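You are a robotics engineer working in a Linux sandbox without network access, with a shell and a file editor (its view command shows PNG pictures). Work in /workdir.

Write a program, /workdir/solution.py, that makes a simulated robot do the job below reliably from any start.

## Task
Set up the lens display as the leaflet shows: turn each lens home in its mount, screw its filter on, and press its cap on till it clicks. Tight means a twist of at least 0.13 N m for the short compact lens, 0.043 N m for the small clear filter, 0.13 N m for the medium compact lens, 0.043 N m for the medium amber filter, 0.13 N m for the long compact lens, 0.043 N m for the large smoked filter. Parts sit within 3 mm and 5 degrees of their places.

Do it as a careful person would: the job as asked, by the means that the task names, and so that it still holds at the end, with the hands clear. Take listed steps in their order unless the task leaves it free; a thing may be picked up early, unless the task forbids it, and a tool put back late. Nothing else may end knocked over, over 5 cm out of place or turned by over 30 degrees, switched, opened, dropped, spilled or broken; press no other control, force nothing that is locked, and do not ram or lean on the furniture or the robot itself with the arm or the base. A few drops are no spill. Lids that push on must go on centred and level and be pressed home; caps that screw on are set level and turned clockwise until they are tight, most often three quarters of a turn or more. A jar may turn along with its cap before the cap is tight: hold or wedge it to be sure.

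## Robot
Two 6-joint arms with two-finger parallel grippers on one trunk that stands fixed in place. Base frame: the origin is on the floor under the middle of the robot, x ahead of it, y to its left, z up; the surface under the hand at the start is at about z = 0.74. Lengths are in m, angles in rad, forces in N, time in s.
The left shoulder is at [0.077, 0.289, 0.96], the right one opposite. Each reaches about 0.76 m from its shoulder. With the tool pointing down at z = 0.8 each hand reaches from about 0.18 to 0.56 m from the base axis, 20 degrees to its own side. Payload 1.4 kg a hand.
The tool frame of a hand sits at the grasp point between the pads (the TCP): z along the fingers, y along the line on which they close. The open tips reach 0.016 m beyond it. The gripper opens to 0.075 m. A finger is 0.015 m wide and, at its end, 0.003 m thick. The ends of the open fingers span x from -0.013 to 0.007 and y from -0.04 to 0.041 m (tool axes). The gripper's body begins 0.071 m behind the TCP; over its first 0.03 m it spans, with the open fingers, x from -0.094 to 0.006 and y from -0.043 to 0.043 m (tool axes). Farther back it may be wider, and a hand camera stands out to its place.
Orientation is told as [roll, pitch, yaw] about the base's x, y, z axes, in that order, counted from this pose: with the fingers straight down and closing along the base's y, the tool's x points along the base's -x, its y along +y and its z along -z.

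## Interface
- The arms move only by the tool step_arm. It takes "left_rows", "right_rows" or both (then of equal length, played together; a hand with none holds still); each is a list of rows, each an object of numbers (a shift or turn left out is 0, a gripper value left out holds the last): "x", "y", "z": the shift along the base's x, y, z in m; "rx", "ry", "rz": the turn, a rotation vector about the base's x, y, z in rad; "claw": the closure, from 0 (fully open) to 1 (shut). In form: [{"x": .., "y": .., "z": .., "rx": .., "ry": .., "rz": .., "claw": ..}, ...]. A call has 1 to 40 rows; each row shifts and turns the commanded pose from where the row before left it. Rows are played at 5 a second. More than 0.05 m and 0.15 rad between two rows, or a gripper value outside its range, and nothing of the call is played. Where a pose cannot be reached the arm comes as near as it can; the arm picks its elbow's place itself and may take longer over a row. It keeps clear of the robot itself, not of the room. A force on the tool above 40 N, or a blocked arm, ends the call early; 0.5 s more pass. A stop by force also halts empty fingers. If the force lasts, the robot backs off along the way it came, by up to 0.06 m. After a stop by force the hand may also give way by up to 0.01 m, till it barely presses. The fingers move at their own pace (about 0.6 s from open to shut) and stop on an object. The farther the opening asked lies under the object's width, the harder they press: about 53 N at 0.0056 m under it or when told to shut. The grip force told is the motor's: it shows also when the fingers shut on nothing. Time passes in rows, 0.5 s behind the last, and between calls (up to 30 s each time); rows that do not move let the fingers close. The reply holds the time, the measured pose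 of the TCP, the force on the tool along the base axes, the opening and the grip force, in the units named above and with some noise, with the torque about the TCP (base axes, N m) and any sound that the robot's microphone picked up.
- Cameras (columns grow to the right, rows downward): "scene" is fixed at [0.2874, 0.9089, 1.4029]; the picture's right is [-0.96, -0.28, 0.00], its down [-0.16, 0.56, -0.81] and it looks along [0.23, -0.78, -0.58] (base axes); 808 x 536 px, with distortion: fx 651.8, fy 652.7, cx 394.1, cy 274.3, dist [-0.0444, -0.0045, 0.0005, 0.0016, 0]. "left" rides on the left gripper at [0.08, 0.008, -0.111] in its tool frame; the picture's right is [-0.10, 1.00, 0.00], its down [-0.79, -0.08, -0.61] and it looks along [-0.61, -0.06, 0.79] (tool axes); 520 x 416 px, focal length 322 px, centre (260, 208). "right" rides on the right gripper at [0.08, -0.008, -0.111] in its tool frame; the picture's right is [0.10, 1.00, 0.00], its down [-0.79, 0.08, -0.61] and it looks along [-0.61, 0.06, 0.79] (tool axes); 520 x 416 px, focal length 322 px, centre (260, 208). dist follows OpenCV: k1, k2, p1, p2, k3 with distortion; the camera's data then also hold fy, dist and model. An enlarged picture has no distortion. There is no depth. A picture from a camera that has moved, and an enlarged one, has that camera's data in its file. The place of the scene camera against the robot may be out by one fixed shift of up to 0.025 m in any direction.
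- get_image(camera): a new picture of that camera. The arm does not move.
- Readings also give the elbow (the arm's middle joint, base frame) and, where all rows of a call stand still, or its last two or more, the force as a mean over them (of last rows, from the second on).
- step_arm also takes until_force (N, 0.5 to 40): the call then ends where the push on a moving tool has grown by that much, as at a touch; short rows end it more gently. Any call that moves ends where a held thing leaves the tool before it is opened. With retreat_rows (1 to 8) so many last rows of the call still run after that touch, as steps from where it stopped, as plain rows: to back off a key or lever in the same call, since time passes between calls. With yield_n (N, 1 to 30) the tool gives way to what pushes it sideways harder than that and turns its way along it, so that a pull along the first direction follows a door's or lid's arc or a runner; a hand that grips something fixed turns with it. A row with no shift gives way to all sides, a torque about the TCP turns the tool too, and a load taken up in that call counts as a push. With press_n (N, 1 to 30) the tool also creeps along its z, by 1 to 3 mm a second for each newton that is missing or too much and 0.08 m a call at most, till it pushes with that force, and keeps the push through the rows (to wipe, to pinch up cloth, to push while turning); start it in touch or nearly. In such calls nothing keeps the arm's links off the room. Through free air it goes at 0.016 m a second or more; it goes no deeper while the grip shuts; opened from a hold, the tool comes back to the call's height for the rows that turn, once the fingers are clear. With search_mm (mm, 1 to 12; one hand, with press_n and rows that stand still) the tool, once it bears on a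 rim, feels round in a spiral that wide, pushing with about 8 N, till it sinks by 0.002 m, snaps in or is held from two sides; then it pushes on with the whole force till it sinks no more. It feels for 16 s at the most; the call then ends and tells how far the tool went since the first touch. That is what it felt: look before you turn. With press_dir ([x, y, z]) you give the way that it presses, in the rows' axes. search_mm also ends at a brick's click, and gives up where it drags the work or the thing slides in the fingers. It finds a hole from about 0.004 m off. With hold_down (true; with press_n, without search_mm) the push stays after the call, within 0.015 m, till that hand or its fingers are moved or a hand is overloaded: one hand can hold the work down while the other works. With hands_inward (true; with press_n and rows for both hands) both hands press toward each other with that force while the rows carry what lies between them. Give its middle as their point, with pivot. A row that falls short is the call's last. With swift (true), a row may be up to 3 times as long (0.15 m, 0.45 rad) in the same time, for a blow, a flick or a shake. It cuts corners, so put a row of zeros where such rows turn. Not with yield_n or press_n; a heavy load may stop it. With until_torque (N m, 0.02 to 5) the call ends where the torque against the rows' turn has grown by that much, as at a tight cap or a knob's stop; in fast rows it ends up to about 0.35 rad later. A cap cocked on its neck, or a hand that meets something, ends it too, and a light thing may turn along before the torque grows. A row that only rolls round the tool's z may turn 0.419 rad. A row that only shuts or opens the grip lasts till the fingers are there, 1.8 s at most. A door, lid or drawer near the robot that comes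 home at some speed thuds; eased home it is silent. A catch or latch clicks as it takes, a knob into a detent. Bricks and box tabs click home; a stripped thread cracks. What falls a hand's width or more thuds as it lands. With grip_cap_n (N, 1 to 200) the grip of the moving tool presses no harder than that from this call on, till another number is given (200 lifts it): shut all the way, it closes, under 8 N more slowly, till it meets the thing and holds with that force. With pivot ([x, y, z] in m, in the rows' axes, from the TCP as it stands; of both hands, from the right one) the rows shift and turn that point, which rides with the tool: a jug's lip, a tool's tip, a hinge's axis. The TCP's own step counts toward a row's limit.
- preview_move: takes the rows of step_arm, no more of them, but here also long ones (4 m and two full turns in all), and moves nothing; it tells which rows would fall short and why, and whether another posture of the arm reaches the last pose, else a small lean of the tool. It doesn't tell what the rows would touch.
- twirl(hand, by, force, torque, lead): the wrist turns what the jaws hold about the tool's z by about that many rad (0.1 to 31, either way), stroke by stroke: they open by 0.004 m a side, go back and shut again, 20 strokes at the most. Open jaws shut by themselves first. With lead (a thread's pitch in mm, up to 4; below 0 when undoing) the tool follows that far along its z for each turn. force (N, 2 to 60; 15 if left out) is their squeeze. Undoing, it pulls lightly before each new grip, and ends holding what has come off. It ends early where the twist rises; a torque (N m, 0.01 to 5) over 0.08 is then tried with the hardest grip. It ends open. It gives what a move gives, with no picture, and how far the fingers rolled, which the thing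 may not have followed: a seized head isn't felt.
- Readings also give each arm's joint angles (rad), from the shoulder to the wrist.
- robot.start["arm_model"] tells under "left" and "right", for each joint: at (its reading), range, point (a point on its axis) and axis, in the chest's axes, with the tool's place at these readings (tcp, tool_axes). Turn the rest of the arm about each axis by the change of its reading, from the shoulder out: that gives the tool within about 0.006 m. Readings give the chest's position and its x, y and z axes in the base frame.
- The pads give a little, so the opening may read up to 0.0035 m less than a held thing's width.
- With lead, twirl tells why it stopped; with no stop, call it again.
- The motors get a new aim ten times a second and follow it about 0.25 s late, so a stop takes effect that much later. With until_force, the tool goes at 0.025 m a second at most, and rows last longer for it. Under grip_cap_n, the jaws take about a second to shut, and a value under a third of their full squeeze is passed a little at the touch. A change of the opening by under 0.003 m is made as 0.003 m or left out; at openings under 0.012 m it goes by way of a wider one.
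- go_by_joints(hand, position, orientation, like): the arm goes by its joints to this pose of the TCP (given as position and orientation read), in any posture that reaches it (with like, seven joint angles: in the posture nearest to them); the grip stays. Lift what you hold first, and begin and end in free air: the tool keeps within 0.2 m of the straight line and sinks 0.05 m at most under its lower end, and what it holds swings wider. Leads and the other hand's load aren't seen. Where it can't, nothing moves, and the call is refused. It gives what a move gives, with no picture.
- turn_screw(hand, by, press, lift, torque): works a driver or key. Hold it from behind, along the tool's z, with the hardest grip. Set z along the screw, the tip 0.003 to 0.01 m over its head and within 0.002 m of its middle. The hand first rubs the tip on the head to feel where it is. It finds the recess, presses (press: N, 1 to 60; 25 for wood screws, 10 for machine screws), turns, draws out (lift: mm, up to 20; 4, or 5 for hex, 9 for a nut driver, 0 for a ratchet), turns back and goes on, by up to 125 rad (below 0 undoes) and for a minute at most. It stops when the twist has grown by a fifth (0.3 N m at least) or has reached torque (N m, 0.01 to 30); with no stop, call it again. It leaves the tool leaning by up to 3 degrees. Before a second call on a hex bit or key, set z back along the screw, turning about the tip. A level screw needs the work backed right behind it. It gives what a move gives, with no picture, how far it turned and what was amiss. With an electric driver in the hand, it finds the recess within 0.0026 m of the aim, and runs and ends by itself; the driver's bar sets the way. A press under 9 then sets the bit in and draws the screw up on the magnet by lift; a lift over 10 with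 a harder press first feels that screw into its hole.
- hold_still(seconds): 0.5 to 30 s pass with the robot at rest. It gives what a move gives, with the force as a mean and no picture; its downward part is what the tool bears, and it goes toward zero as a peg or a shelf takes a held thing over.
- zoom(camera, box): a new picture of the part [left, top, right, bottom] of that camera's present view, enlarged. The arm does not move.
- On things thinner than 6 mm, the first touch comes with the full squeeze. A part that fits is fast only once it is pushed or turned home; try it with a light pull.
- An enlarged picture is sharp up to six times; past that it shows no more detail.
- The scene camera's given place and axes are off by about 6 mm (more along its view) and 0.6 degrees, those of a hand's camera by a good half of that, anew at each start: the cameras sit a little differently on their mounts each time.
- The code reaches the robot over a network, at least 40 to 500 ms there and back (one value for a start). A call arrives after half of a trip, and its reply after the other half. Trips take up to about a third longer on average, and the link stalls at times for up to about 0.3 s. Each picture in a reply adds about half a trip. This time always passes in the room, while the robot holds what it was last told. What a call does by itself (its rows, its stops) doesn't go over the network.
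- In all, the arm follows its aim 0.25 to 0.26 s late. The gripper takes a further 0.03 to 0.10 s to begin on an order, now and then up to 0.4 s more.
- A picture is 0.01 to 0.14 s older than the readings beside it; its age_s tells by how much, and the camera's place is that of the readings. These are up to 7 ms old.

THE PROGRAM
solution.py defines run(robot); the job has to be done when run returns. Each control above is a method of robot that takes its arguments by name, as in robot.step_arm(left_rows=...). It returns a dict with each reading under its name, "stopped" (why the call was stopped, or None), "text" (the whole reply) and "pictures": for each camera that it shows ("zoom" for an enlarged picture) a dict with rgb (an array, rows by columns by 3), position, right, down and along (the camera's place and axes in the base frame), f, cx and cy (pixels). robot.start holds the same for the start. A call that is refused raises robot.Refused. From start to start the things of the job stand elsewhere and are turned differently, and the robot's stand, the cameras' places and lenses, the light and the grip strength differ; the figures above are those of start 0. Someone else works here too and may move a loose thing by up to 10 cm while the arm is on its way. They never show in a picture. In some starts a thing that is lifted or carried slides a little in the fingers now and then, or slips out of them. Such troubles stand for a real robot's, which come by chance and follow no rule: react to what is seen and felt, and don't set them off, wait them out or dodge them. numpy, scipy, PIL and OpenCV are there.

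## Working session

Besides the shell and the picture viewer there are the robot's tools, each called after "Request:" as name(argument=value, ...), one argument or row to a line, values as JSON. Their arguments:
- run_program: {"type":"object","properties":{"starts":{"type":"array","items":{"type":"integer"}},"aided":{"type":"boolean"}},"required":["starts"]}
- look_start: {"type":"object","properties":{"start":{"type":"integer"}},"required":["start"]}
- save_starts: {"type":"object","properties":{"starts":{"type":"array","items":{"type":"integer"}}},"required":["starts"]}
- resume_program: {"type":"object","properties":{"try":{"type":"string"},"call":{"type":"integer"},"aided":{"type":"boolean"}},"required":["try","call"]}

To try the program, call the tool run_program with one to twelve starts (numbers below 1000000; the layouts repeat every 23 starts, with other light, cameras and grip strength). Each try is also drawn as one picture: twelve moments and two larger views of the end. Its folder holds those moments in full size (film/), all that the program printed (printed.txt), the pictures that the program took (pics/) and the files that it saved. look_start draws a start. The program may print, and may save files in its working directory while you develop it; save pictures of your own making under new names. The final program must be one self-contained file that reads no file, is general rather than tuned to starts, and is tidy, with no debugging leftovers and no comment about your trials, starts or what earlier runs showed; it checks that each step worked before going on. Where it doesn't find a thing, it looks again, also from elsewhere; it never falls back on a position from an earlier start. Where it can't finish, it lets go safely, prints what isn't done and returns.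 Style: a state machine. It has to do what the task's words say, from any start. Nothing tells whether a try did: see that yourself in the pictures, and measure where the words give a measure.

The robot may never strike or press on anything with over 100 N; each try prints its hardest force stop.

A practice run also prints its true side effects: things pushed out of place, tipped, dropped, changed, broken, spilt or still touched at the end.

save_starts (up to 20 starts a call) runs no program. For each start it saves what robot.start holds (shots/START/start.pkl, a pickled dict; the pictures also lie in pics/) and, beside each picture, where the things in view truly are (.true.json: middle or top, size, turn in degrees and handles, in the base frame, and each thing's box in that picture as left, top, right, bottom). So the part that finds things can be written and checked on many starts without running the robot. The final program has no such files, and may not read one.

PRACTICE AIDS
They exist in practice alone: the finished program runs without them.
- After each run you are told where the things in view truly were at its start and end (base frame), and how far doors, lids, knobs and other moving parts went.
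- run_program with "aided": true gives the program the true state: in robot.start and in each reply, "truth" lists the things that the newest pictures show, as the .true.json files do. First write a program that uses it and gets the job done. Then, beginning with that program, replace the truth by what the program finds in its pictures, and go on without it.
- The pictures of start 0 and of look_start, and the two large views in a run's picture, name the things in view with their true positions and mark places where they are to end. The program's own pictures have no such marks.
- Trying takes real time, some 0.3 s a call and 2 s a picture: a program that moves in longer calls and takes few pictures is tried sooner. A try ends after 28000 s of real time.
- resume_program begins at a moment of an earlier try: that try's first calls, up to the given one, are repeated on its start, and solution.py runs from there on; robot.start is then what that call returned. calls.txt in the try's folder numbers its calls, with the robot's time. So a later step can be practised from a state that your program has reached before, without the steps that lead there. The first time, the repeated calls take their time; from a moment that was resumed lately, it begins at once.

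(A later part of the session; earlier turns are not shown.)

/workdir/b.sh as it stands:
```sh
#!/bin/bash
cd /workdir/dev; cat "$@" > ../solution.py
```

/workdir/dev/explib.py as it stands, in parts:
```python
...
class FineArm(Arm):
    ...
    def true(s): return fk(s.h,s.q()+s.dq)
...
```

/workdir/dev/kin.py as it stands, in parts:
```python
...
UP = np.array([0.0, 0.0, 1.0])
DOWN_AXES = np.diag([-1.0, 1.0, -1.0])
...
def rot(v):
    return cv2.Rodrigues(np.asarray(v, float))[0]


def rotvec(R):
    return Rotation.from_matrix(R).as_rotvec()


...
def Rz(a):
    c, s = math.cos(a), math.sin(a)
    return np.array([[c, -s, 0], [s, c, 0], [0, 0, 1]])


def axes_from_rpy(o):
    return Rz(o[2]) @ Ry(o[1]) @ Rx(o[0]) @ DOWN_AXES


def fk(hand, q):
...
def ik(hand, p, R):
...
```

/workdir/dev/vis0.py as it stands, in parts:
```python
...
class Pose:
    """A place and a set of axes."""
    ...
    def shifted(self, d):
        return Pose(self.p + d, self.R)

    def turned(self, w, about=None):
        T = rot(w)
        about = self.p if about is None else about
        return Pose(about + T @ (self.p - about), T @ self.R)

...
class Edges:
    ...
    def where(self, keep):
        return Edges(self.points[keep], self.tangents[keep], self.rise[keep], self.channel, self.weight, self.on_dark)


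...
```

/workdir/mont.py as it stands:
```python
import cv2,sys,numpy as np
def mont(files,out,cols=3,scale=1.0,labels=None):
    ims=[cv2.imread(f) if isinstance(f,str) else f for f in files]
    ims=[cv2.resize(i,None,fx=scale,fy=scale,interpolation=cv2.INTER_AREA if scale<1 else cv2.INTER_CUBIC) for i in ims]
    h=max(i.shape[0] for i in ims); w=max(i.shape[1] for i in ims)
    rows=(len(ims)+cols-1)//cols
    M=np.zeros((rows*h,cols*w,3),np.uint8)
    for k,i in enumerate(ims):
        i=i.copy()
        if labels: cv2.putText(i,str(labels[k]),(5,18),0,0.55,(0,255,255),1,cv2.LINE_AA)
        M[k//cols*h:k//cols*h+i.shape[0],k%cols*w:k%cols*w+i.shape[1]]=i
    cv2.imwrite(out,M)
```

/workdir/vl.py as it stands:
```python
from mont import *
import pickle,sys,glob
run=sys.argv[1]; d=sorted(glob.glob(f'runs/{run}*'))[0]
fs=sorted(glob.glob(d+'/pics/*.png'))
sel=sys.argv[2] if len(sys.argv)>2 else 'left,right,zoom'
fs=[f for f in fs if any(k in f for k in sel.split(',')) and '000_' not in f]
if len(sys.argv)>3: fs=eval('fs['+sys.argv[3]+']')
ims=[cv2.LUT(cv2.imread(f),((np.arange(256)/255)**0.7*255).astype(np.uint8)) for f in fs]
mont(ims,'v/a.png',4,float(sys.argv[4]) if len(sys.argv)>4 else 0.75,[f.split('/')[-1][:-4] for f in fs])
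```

```bash
cd /workdir/dev; cat > a10.py <<'EOF'
from kin import *
import pickle
np.set_printoptions(precision=2,suppress=True,linewidth=220)
D=pickle.load(open('../runs/013_start0/log.pkl','rb')); h='left'
Q=lambda d:ik(h,np.array(d['r'][h+'_position']),axes_from_rpy(d['r'][h+'_orientation']))
q0=D[0]['qc']
for j in range(6):
    S=[d for d in D if d['tag']=='j%d'%j]
    print(j,np.degrees([Q(d)[j]-q0[j] for d in S]))
def jac(q):
    p,R=fk(h,q); J=np.zeros((6,6))
    for i in range(6):
        p1,R1=fk(h,q+np.eye(6)[i]*1e-5); J[:,i]=np.r_[p1-p,rotvec(R1@R.T)]/1e-5
    return J
for tag,key in(('rnd','_ft_force'),('rndhold','_mean force')):
    S=[d for d in D if d['tag']==tag]
    X=np.array([d['qc']-Q(d) for d in S]); T=np.array([-jac(Q(d)).T@np.r_[d['r'][h+key],d['r'][h+'_wrist_torque']] for d in S])
    for j in range(6):
        a=np.polyfit(X[:,j],T[:,j],1); print(tag,j,a,np.std(T[:,j]-np.polyval(a,X[:,j])).round(3),np.degrees(np.percentile(X[:,j],[0,10,30,50,70,90,100])))
S=[d for d in D if d['tag'] in('rnd','rndhold')]
print(np.degrees(np.abs([Q(b)-Q(a) for a,b in zip(S[::2],S[1::2])]).mean(0)))
for j in range(6):
    print(j); print(np.degrees([d['qc'][j]-q0[j] for d in S[:40:2]])); print(np.degrees([Q(d)[j]-q0[j] for d in S[:40:2]]))
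print(S[-1]['r']['text'])
EOF
python3 a10.py
```

```text
0 [ 0.11  0.29  0.44  0.48  0.76  0.88  1.32  1.32  1.29  1.19  1.13  0.96  0.88  0.61  0.31  0.2  -0.1  -0.24 -0.51 -0.61 -0.88 -0.95 -1.2  -1.41 -1.37 -1.27 -1.14 -1.06 -0.96 -0.71 -0.44 -0.34]
1 [-0.36 -0.42 -0.21 -0.04  0.01  0.27  0.75  0.94  0.89  0.9   0.87  0.81  0.84  0.81  0.69  0.75  0.71  0.55  0.24  0.12  0.09 -0.53 -0.5  -0.81 -0.65 -0.82 -0.7  -0.81 -0.68 -0.76 -0.69 -0.69]
2 [ 0.35  0.34  0.47  0.67  0.86  0.9   1.2   1.39  1.38  1.5   1.39  1.3   0.86  0.88  0.3   0.29  0.04 -0.06 -0.56 -0.55 -0.7  -0.84 -0.96 -1.3  -1.18 -1.31 -1.12 -0.79 -0.72 -0.63 -0.21  0.03]
3 [-0.14  0.5   0.38  0.53  0.92  0.79  1.52  1.4   1.38  1.26  1.31  1.31  1.16  0.72  0.72  0.72  0.25  0.25 -0.41 -0.41 -0.38 -0.82 -0.84 -1.24 -1.21 -1.11 -1.26 -1.18 -1.11 -0.58 -0.73 -0.7 ]
4 [ 0.12  0.12  0.29  0.29  0.41  0.92  0.92  1.1   1.1   1.1   0.98  0.98  0.81  0.81  0.52  0.52  0.29  0.01 -0.23 -0.11 -0.4  -0.63 -0.8  -1.08 -0.97 -1.03 -1.03 -1.03 -0.8  -0.8  -0.62 -0.62]
5 [ 0.    0.02  0.22  0.55  0.58  0.78  0.96  1.13  1.13  1.09  1.09  0.85  0.9   0.77  0.75  0.37  0.37  0.37 -0.39 -0.39 -0.41 -0.61 -0.86 -0.92 -1.01 -1.01 -1.   -1.   -0.75 -0.75 -0.61 -0.44]
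rnd 0 [11.67  0.01] 0.205 [-0.51 -0.32 -0.23 -0.03  0.16  0.34  0.46]
rnd 1 [-0.84 -0.06] 0.211 [-1.28 -1.   -0.62 -0.27  0.44  0.84  1.16]
rnd 2 [25.48  0.05] 0.342 [-1.01 -0.81 -0.51 -0.16  0.04  0.3   0.62]
rnd 3 [10.97 -0.03] 0.28 [-0.78 -0.35 -0.22  0.07  0.25  0.54  0.87]
rnd 4 [-1.65 -0.01] 0.103 [-0.65 -0.41 -0.28 -0.06  0.1   0.35  0.52]
rnd 5 [ 2.41 -0.  ] 0.037 [-0.42 -0.31 -0.14  0.04  0.17  0.32  0.5 ]
rndhold 0 [ 9.22 -0.01] 0.058 [-0.45 -0.33 -0.17 -0.01  0.15  0.32  0.49]
rndhold 1 [ 0.76 -0.04] 0.118 [-1.19 -1.   -0.65 -0.27  0.46  0.7   1.15]
rndhold 2 [24.79  0.06] 0.18 [-1.01 -0.75 -0.49 -0.23  0.03  0.24  0.69]
rndhold 3 [ 8.41 -0.02] 0.183 [-0.81 -0.35 -0.18  0.13  0.26  0.53  0.88]
rndhold 4 [-0.    0.01] 0.034 [-0.65 -0.43 -0.32 -0.02  0.16  0.37  0.54]
rndhold 5 [ 2.13 -0.  ] 0.023 [-0.45 -0.29 -0.13  0.05  0.17  0.35  0.44]
[0.04 0.04 0.06 0.05 0.03 0.03]
0
[ 0.08  0.78 -1.4   0.25  0.54 -0.61 -0.39  0.81  1.08 -0.77 -0.26  0.95  0.6   0.03 -0.77 -0.17  0.1  -0.1  -1.35  0.42]
[-0.02  0.59 -1.08  0.09  0.41 -0.16 -0.14  0.35  0.85 -0.49 -0.25  0.61  0.63  0.17 -0.54 -0.26 -0.07 -0.02 -1.11  0.08]
1
[-0.13  0.95 -0.22  1.04  0.09 -0.21 -0.13  0.78  1.32  0.4  -1.17  1.32 -0.62  2.    0.63  1.57 -0.59 -1.07  0.39 -0.76]
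[-0.19  0.32  0.27  0.4   0.38  0.39  0.28  0.41  0.76  0.73  0.    0.49  0.53  1.23  1.17  1.13  0.35 -0.38 -0.19 -0.36]
2
[ 0.51 -0.56 -1.   -0.1  -0.59 -0.13  0.63  0.21  0.29  0.34  1.39  0.51  1.46  0.15  0.46 -0.35 -1.07  0.7  -0.47  1.14]
[ 0.07 -0.01 -0.43 -0.39 -0.42 -0.16  0.27  0.19  0.27  0.17  0.86  0.89  1.05  0.54  0.51 -0.07 -0.11  0.57  0.11  1.09]
3
[ 0.08 -1.01 -0.59  1.09 -0.74  0.43  1.19 -0.25 -0.97  0.56 -0.4  -1.76 -1.06 -0.51  1.04 -0.59 -1.12 -1.02  0.09  0.58]
[ 0.12 -0.71 -0.65  0.5  -0.37  0.28  0.92  0.53 -0.44  0.18 -0.06 -1.5  -1.3  -0.74  0.84 -0.07 -1.15 -1.23 -0.21 -0.03]
4
[-0.43 -0.5  -0.44 -0.53 -0.37  0.17 -1.01  1.17 -0.   -0.95  0.26  0.04 -0.53 -0.3  -0.6   0.2   0.4  -0.57 -0.06  0.67]
[-0.11 -0.16 -0.21 -0.3  -0.28  0.1  -0.63  0.86  0.38 -0.54 -0.01 -0.11 -0.18 -0.3  -0.28  0.07  0.33 -0.19 -0.1   0.26]
5
[ 0.29  0.03 -0.25  0.28  0.18  0.28  1.21  1.57  0.53 -0.53 -0.21  0.55  0.75 -0.87  1.35  0.83  0.79  0.5   0.16  0.93]
[-0.02  0.07 -0.05  0.09  0.13  0.25  0.89  1.33  0.85 -0.38 -0.36  0.44  0.63 -0.74  1.06  1.05  1.02  0.78  0.49  0.77]
clock: 338.7
left_position: [0.4222, 0.2859, 0.8314]
left_orientation: [0.008, -0.007, -0.004]
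left_ft_force: [0.2, 0.2, 0.6]
left_mean force: [0.43, -0.02, 0.33]
left_wrist_torque: [-0.01, 0.02, 0.02]
left_finger_gap: 0.075
left_grasp_force: 0.1
left_joint angles: [0.038, 0.623, 0.0, 1.604, 0.906, 1.581, 0.035]
left_elbow: [0.2341, 0.2929, 1.174]
right_position: [0.3253, -0.2228, 0.9606]
right_orientation: [0.009, -0.002, 0.002]
right_ft_force: [0.0, -0.1, -0.1]
right_mean force: [-0.29, -0.06, -0.03]
right_wrist_torque: [0.03, 0.0, 0.01]
right_finger_gap: 0.075
right_grasp_force: 0.1
right_joint angles: [0.241, 0.176, 0.0, 1.709, 1.251, 1.562, 0.239]
right_elbow: [0.124, -0.284, 1.2199]
chest position: [0.0, -0.0001, 0.9598]
chest axes: [[1.0, 0.0, 0.0], [0.0, 1.0, 0.0], [0.0, 0.0, 1.0]]
```

```bash
cd /workdir; cat dev/e8.py; python3 -c "
import pickle
for r in ('011_start11','011_start13'):
    L=pickle.load(open('runs/'+r+'/log.pkl','rb'))
    print(r,[(l['tag'][:9]) for l in L])
"; python3 vl.py 011_start13 zoom 0:20 0.7
```

```text
def run(robot):
    rng=np.random.default_rng(1)
    T={t['name']:t for t in robot.start['truth']}
    L=Arm(robot,'left'); Rr=Arm(robot,'right')
    Rr.go([0.25,-0.45,0.96],down(0),quiet=True)
    def orbit(A,name,N,half,dmin):
        c=np.array(T[name]['centre']); n=0; base=np.array([0.06,-0.3*SIDE[A.h],0]); A.pic('white')
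        for it in range(20000):
            if n>=N: break
            a=math.atan2(*(c-base)[1::-1]); R=Rz(a)@rot([rng.normal()*0.3,rng.normal()*0.35-0.1,0])@down(rng.uniform(-1.9,1.9))
            look=R@np.array([-0.61+0.22,0,0.79+0.17]); look/=np.linalg.norm(look); dist=rng.uniform(dmin,dmin+0.06)
            p=c-look*dist-R@CAMP[A.h]; q=ik(A.h,p,R)
            if q is None or (q<LOW+0.1).any() or (q>HIGH-0.1).any() or q[2]<0.5 or p[2]<0.835 or p[0]<0.24 or (p+R@[-0.094,0,-0.071])[2]<0.84 or (p+R@CAMP[A.h])[2]<0.84: continue
            if abs(q[5]-joints(A.r,A.h)[5])>1.8: continue
            A.go(p,R,quiet=True); n+=1
            t,Rt=pose(A.r,A.h); d=(c-t-Rt@CAMP[A.h])@Rt; sg=-SIDE[A.h]
            ax=np.array([[-0.1*sg,1,0],[-0.787,-0.077*sg,-0.612],[-0.609,-0.06*sg,0.791]]); e=ax@d; u=[260+322*e[0]/e[2],208+322*e[1]/e[2]]; hh=322*half/e[2]
            A.zoom([max(0,u[0]-hh*1.25),max(0,u[1]-hh),u[0]+hh*1.25,u[1]+hh],tag=name); LOG[-1]['thing']=T[name]
    for n in T:
        if 'compact' in n and np.hypot(T[n]['centre'][0]-0.06,T[n]['centre'][1]-0.3)<0.55: orbit(L,n,10,0.058,0.19)
    L.go([0.25,0.45,0.96],down(0),quiet=True)
    for n in T:
        if 'cap' in n or ('filter' in n and 'board' not in n): orbit(Rr,n,4,0.042,0.19)
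    dump()
011_start11 ['white', 'short com', 'short com', 'short com', 'short com', 'short com', 'short com', 'short com', 'short com', 'short com', 'short com', 'white', 'small cle', 'small cle', 'small cle', 'small cle', 'white', 'small pin', 'small pin', 'small pin', 'small pin', 'white', 'medium am', 'medium am', 'medium am', 'medium am', 'white', 'medium pi', 'medium pi', 'medium pi', 'medium pi', 'white', 'large smo', 'large smo', 'large smo', 'large smo', 'white', 'large pin', 'large pin', 'large pin', 'large pin']
011_start13 ['white', 'short com', 'short com', 'short com', 'short com', 'short com', 'short com', 'short com', 'short com', 'short com', 'short com', 'white', 'medium co', 'medium co', 'medium co', 'medium co', 'medium co', 'medium co', 'medium co', 'medium co', 'medium co', 'medium co', 'white', 'long comp', 'long comp', 'long comp', 'long comp', 'long comp', 'long comp', 'long comp', 'long comp', 'long comp', 'long comp', 'white', 'small cle', 'small cle', 'small cle', 'small cle', 'white', 'small pin', 'small pin', 'small pin', 'small pin', 'white', 'medium am', 'medium am', 'medium am', 'medium am', 'white', 'medium pi', 'medium pi', 'medium pi', 'medium pi', 'white', 'large smo', 'large smo', 'large smo', 'large smo', 'white', 'large pin', 'large pin', 'large pin', 'large pin']
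```

View /workdir/v/a.png

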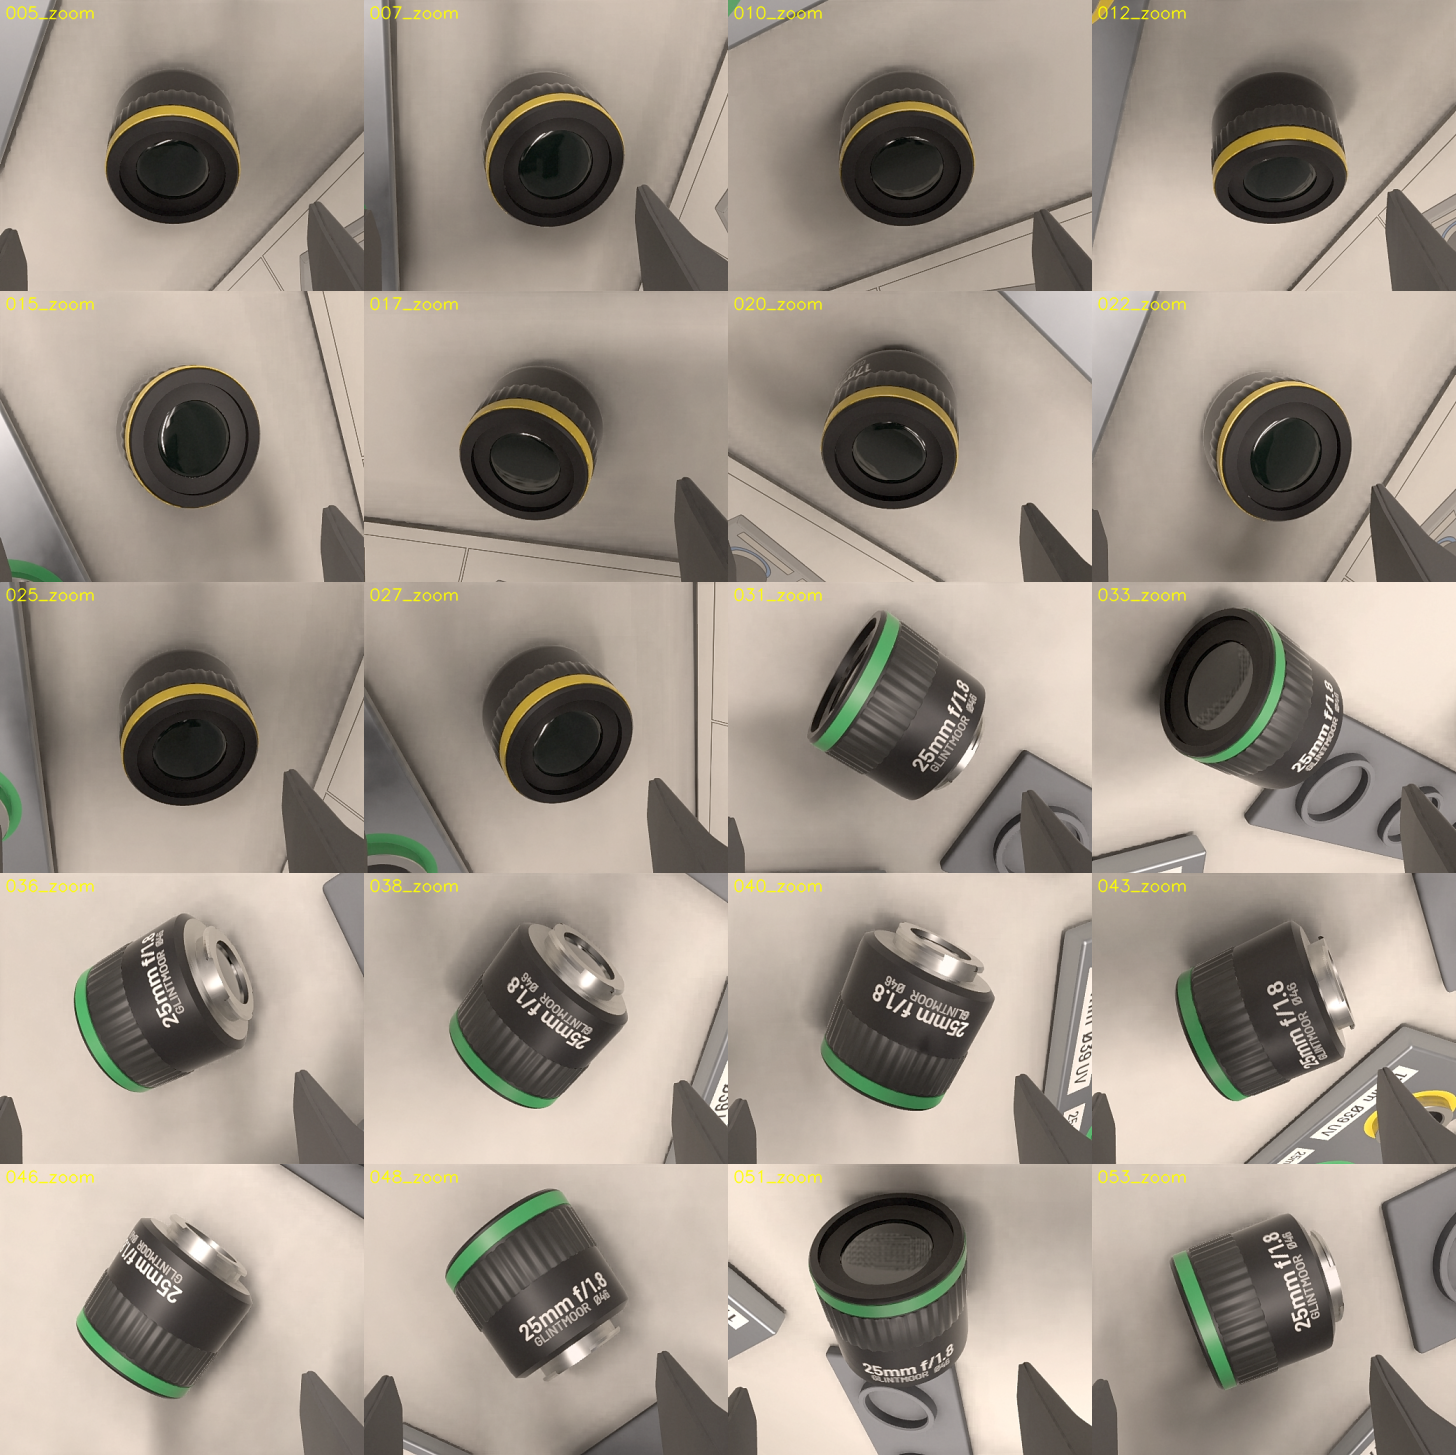

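```bash
cd /workdir/dev; cat > lay.py <<'EOF'
import json,numpy as np,glob,pickle
def layout(s):
    T={}
    for k in (s,s+23,s-23):
        for f in glob.glob(f'/workdir/shots/{k}/pics/*.true.json'):
            d=json.load(open(f))
            for t in (d if isinstance(d,list) else d['things']): T.setdefault(t['name'],t)
    return T
if __name__=='__main__':
  for s in range(23):
    T=layout(s); r=T['lens display rail']; a=np.radians(r['yaw']); c=np.array(r['centre'][:2]); ex=np.array([np.cos(a),np.sin(a)]); ey=np.array([-ex[1],ex[0]])
    M=[c+k*0.0929*ex+0.0088*ey for k in(-1,0,1)]; dl=lambda p:int(100*np.hypot(p[0]-0.06,p[1]-0.3)+.5); dr=lambda p:int(100*np.hypot(p[0]-0.06,p[1]+0.3)+.5)
    print(s,r['centre'][:2],int(r['yaw']),'M',[f'{dl(m)}/{dr(m)}' for m in M],'lens',[f"{dl(T[n]['centre'])}/{dr(T[n]['centre'])}t{T[n]['tilt']}" for n in T if 'compact' in n],'discs R',sorted(dr(T[n]['centre']) for n in T if 'cap' in n or ('filter' in n and 'board' not in n)))
EOF
python3 lay.py
```

```text
0 [0.382, 0.076] 2 M ['32/44', '39/50', '47/57'] lens ['46/70t0', '57/69t0', '72/107t90'] discs R [38, 40, 43, 46, 47, 50]
1 [0.567, 0.031] 125 M ['65/61', '57/60', '49/60'] lens ['34/71t0', '65/100t90', '58/82t90'] discs R [38, 40, 44, 46, 48, 51]
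2 [0.427, 0.17] 152 M ['48/61', '39/59', '30/58'] lens ['60/91t0', '43/86t0', '58/82t90'] discs R [42, 46, 50, 51, 53, 57]
3 [0.376, 0.106] -38 M ['28/53', '37/52', '46/53'] lens ['63/64t0', '47/75t90', '59/80t90'] discs R [42, 45, 49, 50, 52, 56]
4 [0.355, 0.052] -11 M ['30/43', '38/47', '47/52'] lens ['59/65t0', '59/86t90', '56/94t82'] discs R [31, 34, 39, 39, 42, 45]
5 [0.357, 0.151] 19 M ['27/48', '33/55', '40/62'] lens ['39/79t0', '58/74t0', '67/107t90'] discs R [34, 36, 39, 42, 43, 46]
6 [0.512, 0.142] 14 M ['40/56', '47/64', '55/72'] lens ['58/98t21', '57/88t0', '33/68t90'] discs R [30, 35, 36, 41, 41, 46]
7 [0.431, 0.135] -110 M ['42/66', '41/57', '43/49'] lens ['62/87t0', '30/70t0', '54/74t90'] discs R [42, 42, 44, 50, 50, 51]
8 [0.474, 0.027] -172 M ['57/61', '50/52', '44/44'] lens ['68/71t0', '51/85t0', '60/75t90'] discs R [38, 39, 41, 46, 46, 48]
9 [0.512, 0.101] -17 M ['40/57', '49/61', '59/66'] lens ['43/82t19', '60/85t0', '63/96t90'] discs R [32, 37, 38, 43, 44, 49]
10 [0.518, 0.132] 155 M ['58/66', '49/62', '39/59'] lens ['43/90t0', '61/86t0', '49/78t90'] discs R [42, 43, 46, 49, 51, 53]
11 [0.416, 0.201] 139 M ['45/60', '37/61', '28/62'] lens ['28/73t0', '62/68t0', '56/92t90'] discs R [36, 37, 39, 44, 45, 47]
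12 [0.503, 0.071] -174 M ['58/65', '50/57', '43/50'] lens ['32/57t0', '64/93t0', '53/78t90'] discs R [37, 37, 38, 44, 45, 45]
13 [0.472, 0.122] -91 M ['43/67', '46/60', '50/53'] lens ['53/69t0', '28/64t90', '37/84t90'] discs R [37, 37, 40, 45, 45, 47]
14 [0.54, 0.056] 15 M ['47/52', '53/60', '61/69'] lens ['41/80t0', '71/98t0', '59/81t90'] discs R [36, 42, 43, 47, 47, 53]
15 [0.482, 0.132] -63 M ['40/65', '46/61', '53/59'] lens ['64/96t0', '54/84t0', '66/102t90'] discs R [43, 43, 44, 51, 51, 51]
16 [0.474, 0.047] -10 M ['40/49', '48/55', '57/61'] lens ['52/77t0', '30/62t0', '62/97t90'] discs R [41, 41, 42, 49, 49, 50]
17 [0.463, 0.007] -8 M ['41/45', '49/51', '58/58'] lens ['38/62t0', '59/76t0', '58/83t90'] discs R [33, 33, 34, 40, 41, 42]
18 [0.511, 0.025] 4 M ['45/48', '52/56', '60/64'] lens ['60/77t0', '32/59t0', '68/88t90'] discs R [37, 38, 41, 44, 46, 48]
19 [0.387, 0.103] -172 M ['46/59', '39/51', '32/45'] lens ['61/84t0', '39/81t0', '50/74t90'] discs R [32, 36, 40, 40, 42, 46]
20 [0.476, 0.074] 95 M ['52/50', '47/55', '42/61'] lens ['66/96t0', '28/64t0', '38/86t90'] discs R [36, 40, 43, 45, 47, 51]
21 [0.384, 0.126] 8 M ['29/48', '36/54', '44/61'] lens ['56/71t0', '66/103t0', '75/107t90'] discs R [39, 40, 42, 47, 47, 49]
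22 [0.399, 0.104] -179 M ['48/59', '40/52', '32/46'] lens ['55/94t0', '41/85t0', '36/60t90'] discs R [35, 39, 43, 43, 46, 50]
```

```bash
cd /workdir; cat > dev/x2.py <<'EOF'
import pickle, time
np.set_printoptions(precision=4,suppress=True,linewidth=200)
LOG=[]
def dump(): pickle.dump(LOG,open('log.pkl','wb'))
def down(yaw): return Rz(yaw)@DOWN_AXES
STD=('clock','left_','right_','chest','left joints allow','right joints allow')
def extra(r): return [l for l in r['text'].split('\n') if not l.startswith(STD)]
DEAD=np.radians([0.22,0.7,0.33,0.3,0.35,0.32]); K=np.array([80,80,80,10,10,10.])
DQ0={'left':[-0.19,-0.48,0.75,-0.51,-0.68,-3.92],'right':[-0.08,0,0.57,-0.36,0.23,0.23]}
def jac(h,q):
    p,R=fk(h,q); J=np.zeros((6,6))
    for i in range(6):
        p1,R1=fk(h,q+np.eye(6)[i]*1e-5); J[:,i]=np.r_[p1-p,rotvec(R1@R.T)]/1e-5
    return J
OUT=open('out.txt','w')
def P(*a): print(*a,file=OUT,flush=True)
class X:
    def __init__(s,robot,h,dq):
        s.robot=robot; s.h=h; s.r=robot.start; s.dq=np.radians(dq); s.cmd=s.read(); s.aim=s.q(); s.side=np.zeros(6); s.bias=np.zeros(6); s.F=np.zeros(6)
    def read(s): return Pose(s.r[s.h+'_position'],axes_from_rpy(s.r[s.h+'_orientation']))
    def q(s): t=s.read(); return ik(s.h,t.p,t.R)+s.dq
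    def pose(s): return Pose(*fk(s.h,s.q()))
    def sync(s):
        t=s.read(); s.r=s.robot.go_by_joints(hand=s.h,position=t.p.tolist(),orientation=list(s.r[s.h+'_orientation'])); s.cmd=t; s.aim=ik(s.h,t.p,t.R)+s.dq
    def play(s,qs,F=None,claw=None,**kw):
        rows=[]; F0=s.F; F=np.zeros(6) if F is None else np.r_[F,np.zeros(6-len(F))]
        for i,q in enumerate(qs):
            s.side=np.clip(s.side+(q-s.aim)/0.002,-1,1); s.aim=q; f=F0+(F-F0)*min(1,(i+1)/min(3,len(qs)))
            t=Pose(*fk(s.h,q-s.dq+s.bias+DEAD*s.side+jac(s.h,q).T@f/K)); d=t.p-s.cmd.p; w=rotvec(t.R@s.cmd.R.T)
            n=max(1,int(math.ceil(max(np.linalg.norm(d)/0.049,np.linalg.norm(w)/0.149))))
            rows+=[dict(x=d[0]/n,y=d[1]/n,z=d[2]/n,rx=w[0]/n,ry=w[1]/n,rz=w[2]/n) for _ in range(n)]; s.cmd=t
        s.F=F
        if claw is not None: rows[0]['claw']=claw
        for i in range(0,len(rows),40): s.r=s.robot.step_arm(**{s.h+'_rows':rows[i:i+40]},**kw)
    def line(s,t,step=0.03,ang=0.12,**kw):
        a=Pose(*fk(s.h,s.aim)); d=t.p-a.p; w=rotvec(t.R@a.R.T); n=max(1,int(math.ceil(max(np.linalg.norm(d)/step,np.linalg.norm(w)/ang))))
        s.play([ik(s.h,a.p+d*k/n,rot(w*k/n)@a.R) for k in range(1,n+1)],**kw)
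    def joint(s,t,**kw):
        q=ik(s.h,t.p,t.R); n=int(np.abs(q-s.aim).max()/0.09)+1; s.play([s.aim+(q-s.aim)*k/n for k in range(1,n+1)],**kw)
    def settle(s,n=4,tol=0.0007):
        t=Pose(*fk(s.h,s.aim))
        for i in range(n):
            e=t.p-s.pose().p
            if np.linalg.norm(e)<tol: break
            eq=s.aim-s.q(); big=np.abs(eq)>0.0012; s.bias=s.bias+np.where(big,0.7*eq,0); s.side=np.where(big,np.clip(s.side+np.sign(eq),-1,1),s.side); s.play([s.aim]); P('   settle',(e*1000).round(1),((t.p-s.pose().p)*1000).round(1))
    def arc(s,c,ang,dz=0,step=0.1,**kw):
        a=Pose(*fk(s.h,s.aim)); n=int(abs(ang)/step+0.999); T=[a.turned(UP*ang*k/n,c).shifted(UP*dz*k/n) for k in range(1,n+1)]
        s.play([ik(s.h,t.p,t.R) for t in T],**kw)
    def claw(s,c,**kw): s.r=s.robot.step_arm(**{s.h+'_rows':[{'claw':c}]},**kw)
    def hold(s,t=0.6): s.r=s.robot.hold_still(seconds=t)
    def say(s,tag):
        r=s.r;h=s.h;t=s.pose()
        P(tag,'t',r['clock'],'p',t.p,'rot',np.degrees(rotvec(t.R@DOWN_AXES.T)).round(1),'lag',np.degrees(s.aim-s.q()).round(1),'F',r.get(h+'_mean force',r[h+'_ft_force']),'T',r[h+'_wrist_torque'],'gap',r[h+'_finger_gap'],r[h+'_grasp_force'],r['stopped'] or '',extra(r) or '')
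    def truth(s,*names,show=True):
        r=s.robot.get_image(camera=s.h); T={t['name']:t for t in r['truth']}; LOG.append(dict(tag='truth',hand=s.h,pictures=r['pictures'],truth=r['truth'],read={k:v for k,v in s.r.items() if k not in ('pictures','truth')}))
        if show: P('     truth',[(t['name'][:9],t['centre'],t['yaw'],t['tilt']) for t in T.values() if any(n in t['name'] for n in names)])
        return T
EOF
cat > dev/e11.py <<'EOF'
def run(robot):
    L=X(robot,'left',DQ0['left']); L.sync()
    L.joint(Pose([0.38,0.27,0.80],down(0)),claw=1); L.say('above'); L.line(Pose([0.38,0.27,0.762],down(0)),step=0.01); L.settle(); L.say('near')
    for z in (0.759,0.757,0.755,0.753,0.751):
        L.line(Pose([0.38,0.27,z],down(0))); L.hold(); L.say('z %.3f'%z)
    L.line(Pose([0.38,0.27,L.pose().p[2]],down(0)))
    for F in (2,4,8,12,16,24,8,0):
        L.play([L.aim]*2,F=[0,0,-F]); L.hold(); L.say('F %d'%F)
    L.line(Pose([0.38,0.27,0.83],down(0)),claw=0)
    c=np.array([0.513,0.229,0.782])
    L.line(Pose(c+[0,0,0.04],down(0))); L.settle(); L.line(Pose(c,down(0)),step=0.01); L.settle(); L.claw(1,grip_cap_n=20); L.say('grip'); L.truth('short')
    L.line(Pose(c+[0,0,0.05],down(0)),step=0.015); m=np.array([0.2888,0.0816,0.764]); L.joint(Pose(m+[0,0,0.06],down(0))); L.settle()
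    L.line(Pose(m+[0,0,0.045],down(0)),step=0.005); L.settle()
    for i in range(3):
        T=L.truth('short'); e=m-T['short compact lens']['centre']; e[2]=0
        if np.linalg.norm(e)<0.0008: break
        L.line(L.pose().shifted(e)); L.settle(3,0.0005); L.say('fix')
    for i in range(5):
        L.line(Pose(*fk('left',L.aim)).shifted([0,0,-0.002])); L.hold(); L.say('down'); L.truth('short')
    L.line(L.pose(),F=[0,0,-4]); L.say('press'); L.truth('short')
    ax=np.array([*m[:2],0])
    for i in range(8):
        L.arc(L.pose().p,-0.2,F=[0,0,-4]); L.hold(); L.say('turn'); L.truth('short','rail')
    dump()
EOF
./b.sh kin.py vis0.py x2.py e11.py
```

```text
(no output)
```

Request:
run_program(
  starts=[0],
  aided=true,
)

```text
start 0: the program ran to its end; ended at 118 s after 106 calls; force stops 0; side effects: show lens short is still touched; picture: runs/014_start0/film.png
truly, at the start (base frame, m): lens display rail middle [0.382, 0.076, 0.752], turned 2.0 degrees; short compact lens middle [0.513, 0.229, 0.76], turned 151.0 degrees; small clear filter middle [0.485, -0.248, 0.759], turned -85.0 degrees; small pinch cap middle [0.503, -0.138, 0.759], turned -80.0 degrees; medium compact lens middle [0.601, 0.127, 0.767], turned -83.0 degrees; medium amber filter middle [0.393, -0.117, 0.759], turned -65.0 degrees; medium pinch cap middle [0.549, -0.203, 0.759], turned -66.0 degrees; long compact lens middle [0.75, 0.514, 0.769], turned -56.0 degrees; large smoked filter middle [0.439, -0.182, 0.759], turned -45.0 degrees; large pinch cap middle [0.457, -0.072, 0.759], turned -52.0 degrees; filter board middle [0.471, -0.16, 0.747], turned -55.0 degrees; lens holder middle [0.535, 0.42, 0.747], turned -122.0 degrees
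truly, at the end (base frame, m): lens display rail middle [0.382, 0.076, 0.752], turned 2.0 degrees; short compact lens middle [0.289, 0.082, 0.778], turned 90.0 degrees; small clear filter middle [0.485, -0.248, 0.759], turned -85.0 degrees; small pinch cap middle [0.503, -0.138, 0.759], turned -80.0 degrees; medium compact lens middle [0.601, 0.127, 0.767], turned -83.0 degrees; medium amber filter middle [0.393, -0.117, 0.759], turned -65.0 degrees; medium pinch cap middle [0.549, -0.203, 0.759], turned -66.0 degrees; long compact lens middle [0.75, 0.514, 0.769], turned -56.0 degrees; large smoked filter middle [0.439, -0.182, 0.759], turned -45.0 degrees; large pinch cap middle [0.457, -0.072, 0.759], turned -52.0 degrees; filter board middle [0.471, -0.16, 0.747], turned -55.0 degrees; lens holder middle [0.535, 0.42, 0.747], turned -122.0 degrees
```

```bash
cd /workdir; cat runs/014*/out.txt
```

```text
above t 3.1 p [0.3801 0.2705 0.8003] rot [ 0.2  0.3 -0.1] lag [-0.  -0.2  0.4 -0.5 -0.2  0.1] F [1.6, -0.8, -0.5] T [0.01, -0.02, 0.04] gap 0.0 40.0  
   settle [ 1.  -0.6  0.1] [ 0.4 -0.3  0.4]
near t 5.6 p [0.3796 0.2703 0.7616] rot [-0.2  0.1  0.1] lag [ 0.1 -0.  -0.1  0.   0.2  0.1] F [0.7, 0.7, 0.3] T [-0.01, -0.02, 0.01] gap 0.0 40.2  
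z 0.759 t 7.9 p [0.3797 0.2704 0.7596] rot [-0.1 -0.   0.2] lag [ 0.1  0.2 -0.1 -0.   0.1 -0. ] F [-0.25, -0.11, 0.64] T [0.0, 0.01, -0.04] gap 0.0 39.4  
z 0.757 t 10.2 p [0.3796 0.2705 0.757 ] rot [-0.1  0.   0.2] lag [ 0.2  0.1 -0.1  0.1  0.1 -0. ] F [0.19, -0.21, 0.26] T [0.01, -0.01, 0.0] gap 0.0 40.2  
z 0.755 t 12.4 p [0.3792 0.2706 0.7556] rot [-0.1  0.1  0.2] lag [ 0.2  0.1 -0.1 -0.2  0.2  0. ] F [-0.16, -0.35, 2.63] T [0.02, -0.05, -0.03] gap 0.0 39.6  
z 0.753 t 14.7 p [0.3792 0.2706 0.7555] rot [-0.1  0.1  0.2] lag [ 0.2  0.4 -0.  -0.5  0.2  0. ] F [-0.26, -0.46, 4.3] T [0.02, -0.04, -0.05] gap 0.0 39.5  
z 0.751 t 17.0 p [0.3793 0.2706 0.7554] rot [-0.1  0.1  0.2] lag [ 0.2  0.7  0.1 -0.9  0.2  0. ] F [-0.46, -0.5, 5.65] T [0.03, -0.04, -0.01] gap 0.0 40.0  
F 2 t 20.6 p [0.3796 0.2703 0.7559] rot [-0.1  0.   0.1] lag [ 0.1  0.1 -0.1 -0.   0.1  0.1] F [0.9, -0.05, 0.15] T [0.0, 0.03, -0.03] gap 0.0 39.7  
F 4 t 23.1 p [0.3796 0.2702 0.7556] rot [-0.1  0.   0.1] lag [ 0.1  0.1 -0.1  0.   0.1  0. ] F [-0.14, -0.35, 2.09] T [0.02, 0.01, 0.0] gap 0.0 39.9  
F 8 t 25.6 p [0.3798 0.2706 0.7553] rot [-0.1  0.   0.1] lag [ 0.2  0.  -0.1  0.   0.1  0.1] F [0.39, -0.42, 5.68] T [0.04, -0.03, 0.0] gap 0.0 39.7  
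F 12 t 28.1 p [0.3796 0.2708 0.7552] rot [-0.1  0.   0.2] lag [ 0.2  0.  -0.1  0.1  0.1  0. ] F [0.21, -0.63, 9.27] T [0.02, -0.05, 0.01] gap 0.0 40.1  
F 16 t 30.6 p [0.3795 0.2708 0.7549] rot [-0.   0.   0.1] lag [ 0.1 -0.  -0.1  0.1  0.   0.1] F [0.35, -0.51, 13.26] T [0.0, -0.08, -0.01] gap 0.0 40.4  
F 24 t 33.1 p [0.3793 0.271  0.7541] rot [-0.1  0.   0.2] lag [ 0.2 -0.1 -0.2  0.3  0.1  0. ] F [0.2, -0.57, 20.14] T [0.04, -0.1, -0.04] gap 0.0 39.7  
F 8 t 35.6 p [0.3795 0.2705 0.7553] rot [-0.2  0.   0.2] lag [ 0.2  0.1 -0.2  0.1  0.2  0. ] F [-0.64, -0.47, 5.36] T [0.02, -0.07, 0.02] gap 0.0 40.2  
F 0 t 38.0 p [0.3795 0.2704 0.756 ] rot [-0.1  0.1  0.1] lag [ 0.1  0.1 -0.  -0.1  0.1  0.1] F [0.0, -0.1, -0.29] T [-0.04, -0.04, -0.01] gap 0.0 39.5  
   settle [-0.2  0.  -1.6] [-0.2  0.2 -0.9]
   settle [-0.2  0.2 -0.9] [-0.5  0.2  0.1]
   settle [-1.4 -0.1 -1.5] [0.7 0.1 2.9]
   settle [0.7 0.1 2.9] [1.6 0.5 2.2]
   settle [1.6 0.5 2.2] [-1.4 -0.4 -1.5]
   settle [-1.4 -0.4 -1.5] [-1.4  0.4 -0.4]
grip t 51.6 p [0.5126 0.2299 0.7813] rot [-0.   0.   0.6] lag [ 0.2  0.1 -0.4  0.3  0.  -0.4] F [0.57, -0.02, -0.17] T [-0.01, 0.0, -0.01] gap 0.0491 16.1  
     truth [('short com', [0.515, 0.228, 0.76], 151.0, 0)]
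   settle [ 1.9 -0.   3.3] [ 0.1 -1.4  2.1]
   settle [ 0.1 -1.4  2.1] [ 0.3 -0.3 -0.3]
   settle [-0.2  0.6 -1. ] [-0.   0.3 -1.1]
   settle [-0.   0.3 -1.1] [ 1.7 -1.   2.1]
   settle [ 1.7 -1.   2.1] [ 0.9 -0.2  1.9]
   settle [ 0.9 -0.2  1.9] [-1.2  0.9 -1.2]
     truth [('short com', [0.293, 0.08, 0.789], 151.0, 1)]
   settle [-1.2  1.2 -1.8] [-0.6 -0.1 -1.7]
   settle [-0.6 -0.1 -1.7] [-0.2 -0.   0.3]
fix t 69.4 p [0.286  0.0824 0.8099] rot [-0.1 -0.3  0.2] lag [-0.  -0.1  0.1 -0.  -0.1 -0. ] F [-0.1, 0.4, -2.2] T [0.03, 0.04, 0.01] gap 0.0491 15.4  
     truth [('short com', [0.29, 0.082, 0.789], 151.0, 1)]
   settle [-0.8 -1.1  0.5] [-0.2  0.6  0.4]
   settle [-0.2  0.6  0.4] [ 0.5 -0.1 -0. ]
   settle [ 0.5 -0.1 -0. ] [ 0.3  0.8 -0.5]
fix t 74.1 p [0.2845 0.0812 0.8104] rot [-0.3 -0.4  0.1] lag [-0.1  0.2 -0.1  0.1  0.1  0. ] F [1.9, -1.5, -1.8] T [0.03, 0.05, 0.01] gap 0.0491 15.8  
     truth [('short com', [0.288, 0.081, 0.789], 151.0, 1)]
   settle [ 1.6  1.  -0.2] [ 0.8 -0.4 -0.5]
   settle [ 0.8 -0.4 -0.5] [-1.8 -0.4 -0.4]
   settle [-1.8 -0.4 -0.4] [-0.3 -1.   1.5]
fix t 78.8 p [0.2856 0.0828 0.8089] rot [-0.1 -0.2  0.3] lag [ 0.2 -0.3  0.1 -0.  -0.1 -0.1] F [-1.6, 0.5, -0.7] T [0.01, -0.03, 0.03] gap 0.0491 15.8  
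down t 81.2 p [0.2852 0.0818 0.8074] rot [-0.2 -0.3  0.1] lag [-0.  -0.2  0.   0.  -0.  -0. ] F [-0.04, -0.14, -0.95] T [-0.02, -0.01, -0.01] gap 0.0491 15.8  
     truth [('short com', [0.29, 0.082, 0.786], 151.0, 1)]
down t 83.8 p [0.2853 0.0817 0.8056] rot [-0.2 -0.3  0.1] lag [-0.  -0.2  0.1  0.  -0.  -0. ] F [-0.26, -0.01, -0.8] T [0.04, 0.0, -0.03] gap 0.0491 16.1  
     truth [('short com', [0.29, 0.082, 0.784], 151.0, 1)]
down t 86.7 p [0.2854 0.0814 0.8034] rot [-0.1 -0.3  0.1] lag [-0.1 -0.3  0.2 -0.1 -0.1 -0.1] F [-0.43, 0.2, -0.39] T [-0.02, 0.03, -0.01] gap 0.0491 15.8  
     truth [('short com', [0.289, 0.082, 0.782], 151.0, 1)]
down t 89.3 p [0.2852 0.0817 0.8022] rot [-0.2 -0.3  0.1] lag [-0.  -0.1  0.1 -0.1 -0.  -0. ] F [-0.35, -0.04, -0.84] T [0.01, 0.01, -0.02] gap 0.0491 16.3  
     truth [('short com', [0.289, 0.082, 0.781], 151.0, 1)]
down t 91.9 p [0.2858 0.0824 0.7997] rot [-0.1 -0.4 -0.1] lag [ 0.  -0.2  0.1 -0.  -0.2  0.1] F [-0.23, 0.61, 0.5] T [-0.05, -0.05, 0.0] gap 0.0491 16.2  
     truth [('short com', [0.289, 0.082, 0.778], 151.0, 0)]
press t 93.2 p [0.2861 0.0827 0.7992] rot [ 0.  -0.6 -0.2] lag [-0.1  0.  -0.1  0.2 -0.2  0.1] F [-1.0, -0.1, 3.7] T [0.07, 0.03, -0.03] gap 0.0491 15.6  
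     truth [('short com', [0.289, 0.082, 0.778], 151.0, 0)]
turn t 96.0 p [0.2858 0.0826 0.7993] rot [ -0.1  -0.1 -11.4] lag [ 0.1 -0.3  0.3 -0.3  0.1 -0. ] F [-0.07, 0.84, 2.72] T [-0.16, -0.02, 0.02] gap 0.0491 16.2  
     truth [('lens disp', [0.382, 0.076, 0.752], 2.0, 0), ('short com', [0.289, 0.082, 0.778], 140.0, 0)]
turn t 99.1 p [0.2857 0.0829 0.7993] rot [ -0.2  -0.2 -22.9] lag [ 0.1 -0.1 -0.  -0.   0.1  0.1] F [-0.86, 0.29, 3.02] T [-0.03, -0.02, 0.05] gap 0.0491 16.1  
     truth [('lens disp', [0.382, 0.076, 0.752], 2.0, 0), ('short com', [0.289, 0.082, 0.778], 129.0, 0)]
turn t 101.9 p [0.2853 0.0827 0.7993] rot [ -0.2   0.2 -34.3] lag [ 0.1 -0.4  0.5 -0.6  0.2 -0. ] F [-0.78, 1.17, 3.27] T [-0.17, 0.02, 0.0] gap 0.0491 15.7  
     truth [('lens disp', [0.382, 0.076, 0.752], 2.0, 0), ('short com', [0.289, 0.082, 0.778], 117.0, 0)]
turn t 105.3 p [0.2856 0.0824 0.7993] rot [ -0.4   0.1 -45.6] lag [ 0.2 -0.4  0.5 -0.5  0.3 -0.1] F [0.43, 1.14, 3.52] T [-0.11, 0.06, 0.07] gap 0.0491 16.2  
     truth [('lens disp', [0.382, 0.076, 0.752], 2.0, 0), ('short com', [0.289, 0.082, 0.778], 106.0, 0)]
turn t 108.8 p [0.2857 0.0824 0.7994] rot [ -0.4  -0.  -56.5] lag [ 0.2 -0.3  0.3 -0.3  0.2 -0.6] F [1.33, 0.24, 2.71] T [-0.05, 0.04, 0.11] gap 0.0491 16.0  
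     truth [('lens disp', [0.382, 0.076, 0.752], 2.0, 0), ('short com', [0.289, 0.082, 0.778], 95.0, 0)]
turn t 111.7 p [0.2861 0.0824 0.7991] rot [ -0.8  -0.3 -66.1] lag [ 0.6 -0.2  0.2  0.1  0.4 -2.1] F [1.51, -0.15, 2.07] T [0.0, 0.08, 0.35] gap 0.0491 15.8  
     truth [('lens disp', [0.382, 0.076, 0.752], 2.0, 0), ('short com', [0.289, 0.082, 0.778], 90.0, 0)]
turn t 114.5 p [0.2862 0.0828 0.7987] rot [ -0.7  -0.3 -78.4] lag [ 0.4 -0.2  0.1  0.2  0.3 -1.4] F [0.62, -0.55, 1.05] T [0.06, -0.02, 0.19] gap 0.0493 16.2  
     truth [('lens disp', [0.382, 0.076, 0.752], 2.0, 0), ('short com', [0.289, 0.082, 0.778], 90.0, 0)]
turn t 117.3 p [0.2864 0.084  0.7985] rot [ -0.4  -0.4 -88.8] lag [ 0.5 -0.2  0.   0.3 -0.1 -2.4] F [2.01, 0.04, 0.95] T [-0.02, 0.01, 0.41] gap 0.0493 16.3  
     truth [('lens disp', [0.382, 0.076, 0.752], 2.0, 0), ('short com', [0.289, 0.082, 0.778], 90.0, 0)]
```

```bash
cd /workdir; cat >> dev/x2.py <<'EOF'
def pick(A,c,z,R,grip,name):
    c=np.array([c[0],c[1],z]); A.joint(Pose(c+[0,0,0.06],R),claw=0); A.line(Pose(c+[0,0,0.025],R),step=0.012); A.bias+=A.aim-A.q(); A.line(Pose(c+[0,0,0.008],R),step=0.006); A.bias+=0.7*(A.aim-A.q()); A.line(Pose(c,R),step=0.004)
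    A.claw(1,grip_cap_n=grip); A.say('grip'); A.truth(name); A.line(Pose(c+[0,0,0.09],R),step=0.02)
def hover(A,name,goal,R,off=(0,0,0)):
    T=A.truth(name); t=[v for k,v in T.items() if name in k][0]; d=A.pose().R.T@(A.pose().p-t['centre']); g=np.array(goal)+off+R@d
    A.joint(Pose(g+[0,0,0.05],R)); A.line(Pose(g+[0,0,0.02],R),step=0.01)
    for z in (0.014,0.009,0.005,0.002):
        T=A.truth(name); t=[v for k,v in T.items() if name in k][0]; e=np.array(goal)+off-t['centre']; e[2]=0; a=Pose(*fk(A.h,A.aim)); p=a.p+0.8*e; p[2]=g[2]+z; A.line(Pose(p,R),step=0.003)
    A.truth(name)
def cur(A): return Pose(*fk(A.h,A.aim))
def mount_short(L):
    pick(L,[0.513,0.229],0.782,down(0),20,'short'); hover(L,'short',[0.2888,0.0816,0.784],down(0.5)); L.line(cur(L).shifted([0,0,-0.008]),step=0.002); L.line(L.pose(),F=[0,0,-4]); L.say('press'); L.truth('short')
    L.arc(L.pose().p,-1.3,F=[0,0,-4]); L.say('turned'); L.truth('short'); L.play([L.q()]); L.claw(0); L.line(cur(L).shifted([0,0,0.09]))
EOF
cat > dev/e12.py <<'EOF'
def run(robot):
    L=X(robot,'left',DQ0['left']); L.sync(); R=X(robot,'right',DQ0['right']); R.sync()
    mount_short(L); L.joint(Pose([0.3,0.35,0.92],down(0)))
    pick(R,[0.485,-0.248],0.7735,down(0.3),12,'small clear')
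    g=[0.2888,0.0816,0.803]
    hover(R,'small clear',g,down(2.4)); 
    for i in range(3): R.line(cur(R).shifted([0,0,-0.002])); R.say('down'); R.truth('small clear')
    R.line(R.pose(),F=[0,0,-3]); R.say('press'); R.truth('small clear')
    for k in range(4):
        for i in range(7):
            R.arc(R.pose().p,-0.4,F=[0,0,-3]); R.say('turn'); R.truth('small clear','short')
        R.play([R.q()]); R.claw(0.3); R.line(cur(R).shifted([0,0,0.001])); R.arc(np.array(g),2.8,step=0.14); R.line(cur(R).shifted([0,0,-0.001]));R.claw(1); R.say('regrip')
    R.play([R.q()]); R.claw(0); R.line(cur(R).shifted([0,0,0.09])); R.joint(Pose([0.3,-0.3,0.92],down(0)))
    L.joint(Pose([0.42,0.16,0.84],down(0)),claw=1); L.line(Pose([0.42,0.15,0.762],down(0)),step=0.01); L.line(Pose([0.42,0.128,0.762],down(0)),step=0.004); L.say('at rail'); L.line(L.pose())
    for F in (2,4,6,8,11,15):
        L.play([L.aim]*3,F=[0,-F,0]); L.hold(); L.say('push %d'%F); L.truth('rail')
    L.line(Pose([0.42,0.16,0.8],down(0)))
    dump()
EOF
./b.sh kin.py vis0.py x2.py e12.py
```

```text
(no output)
```

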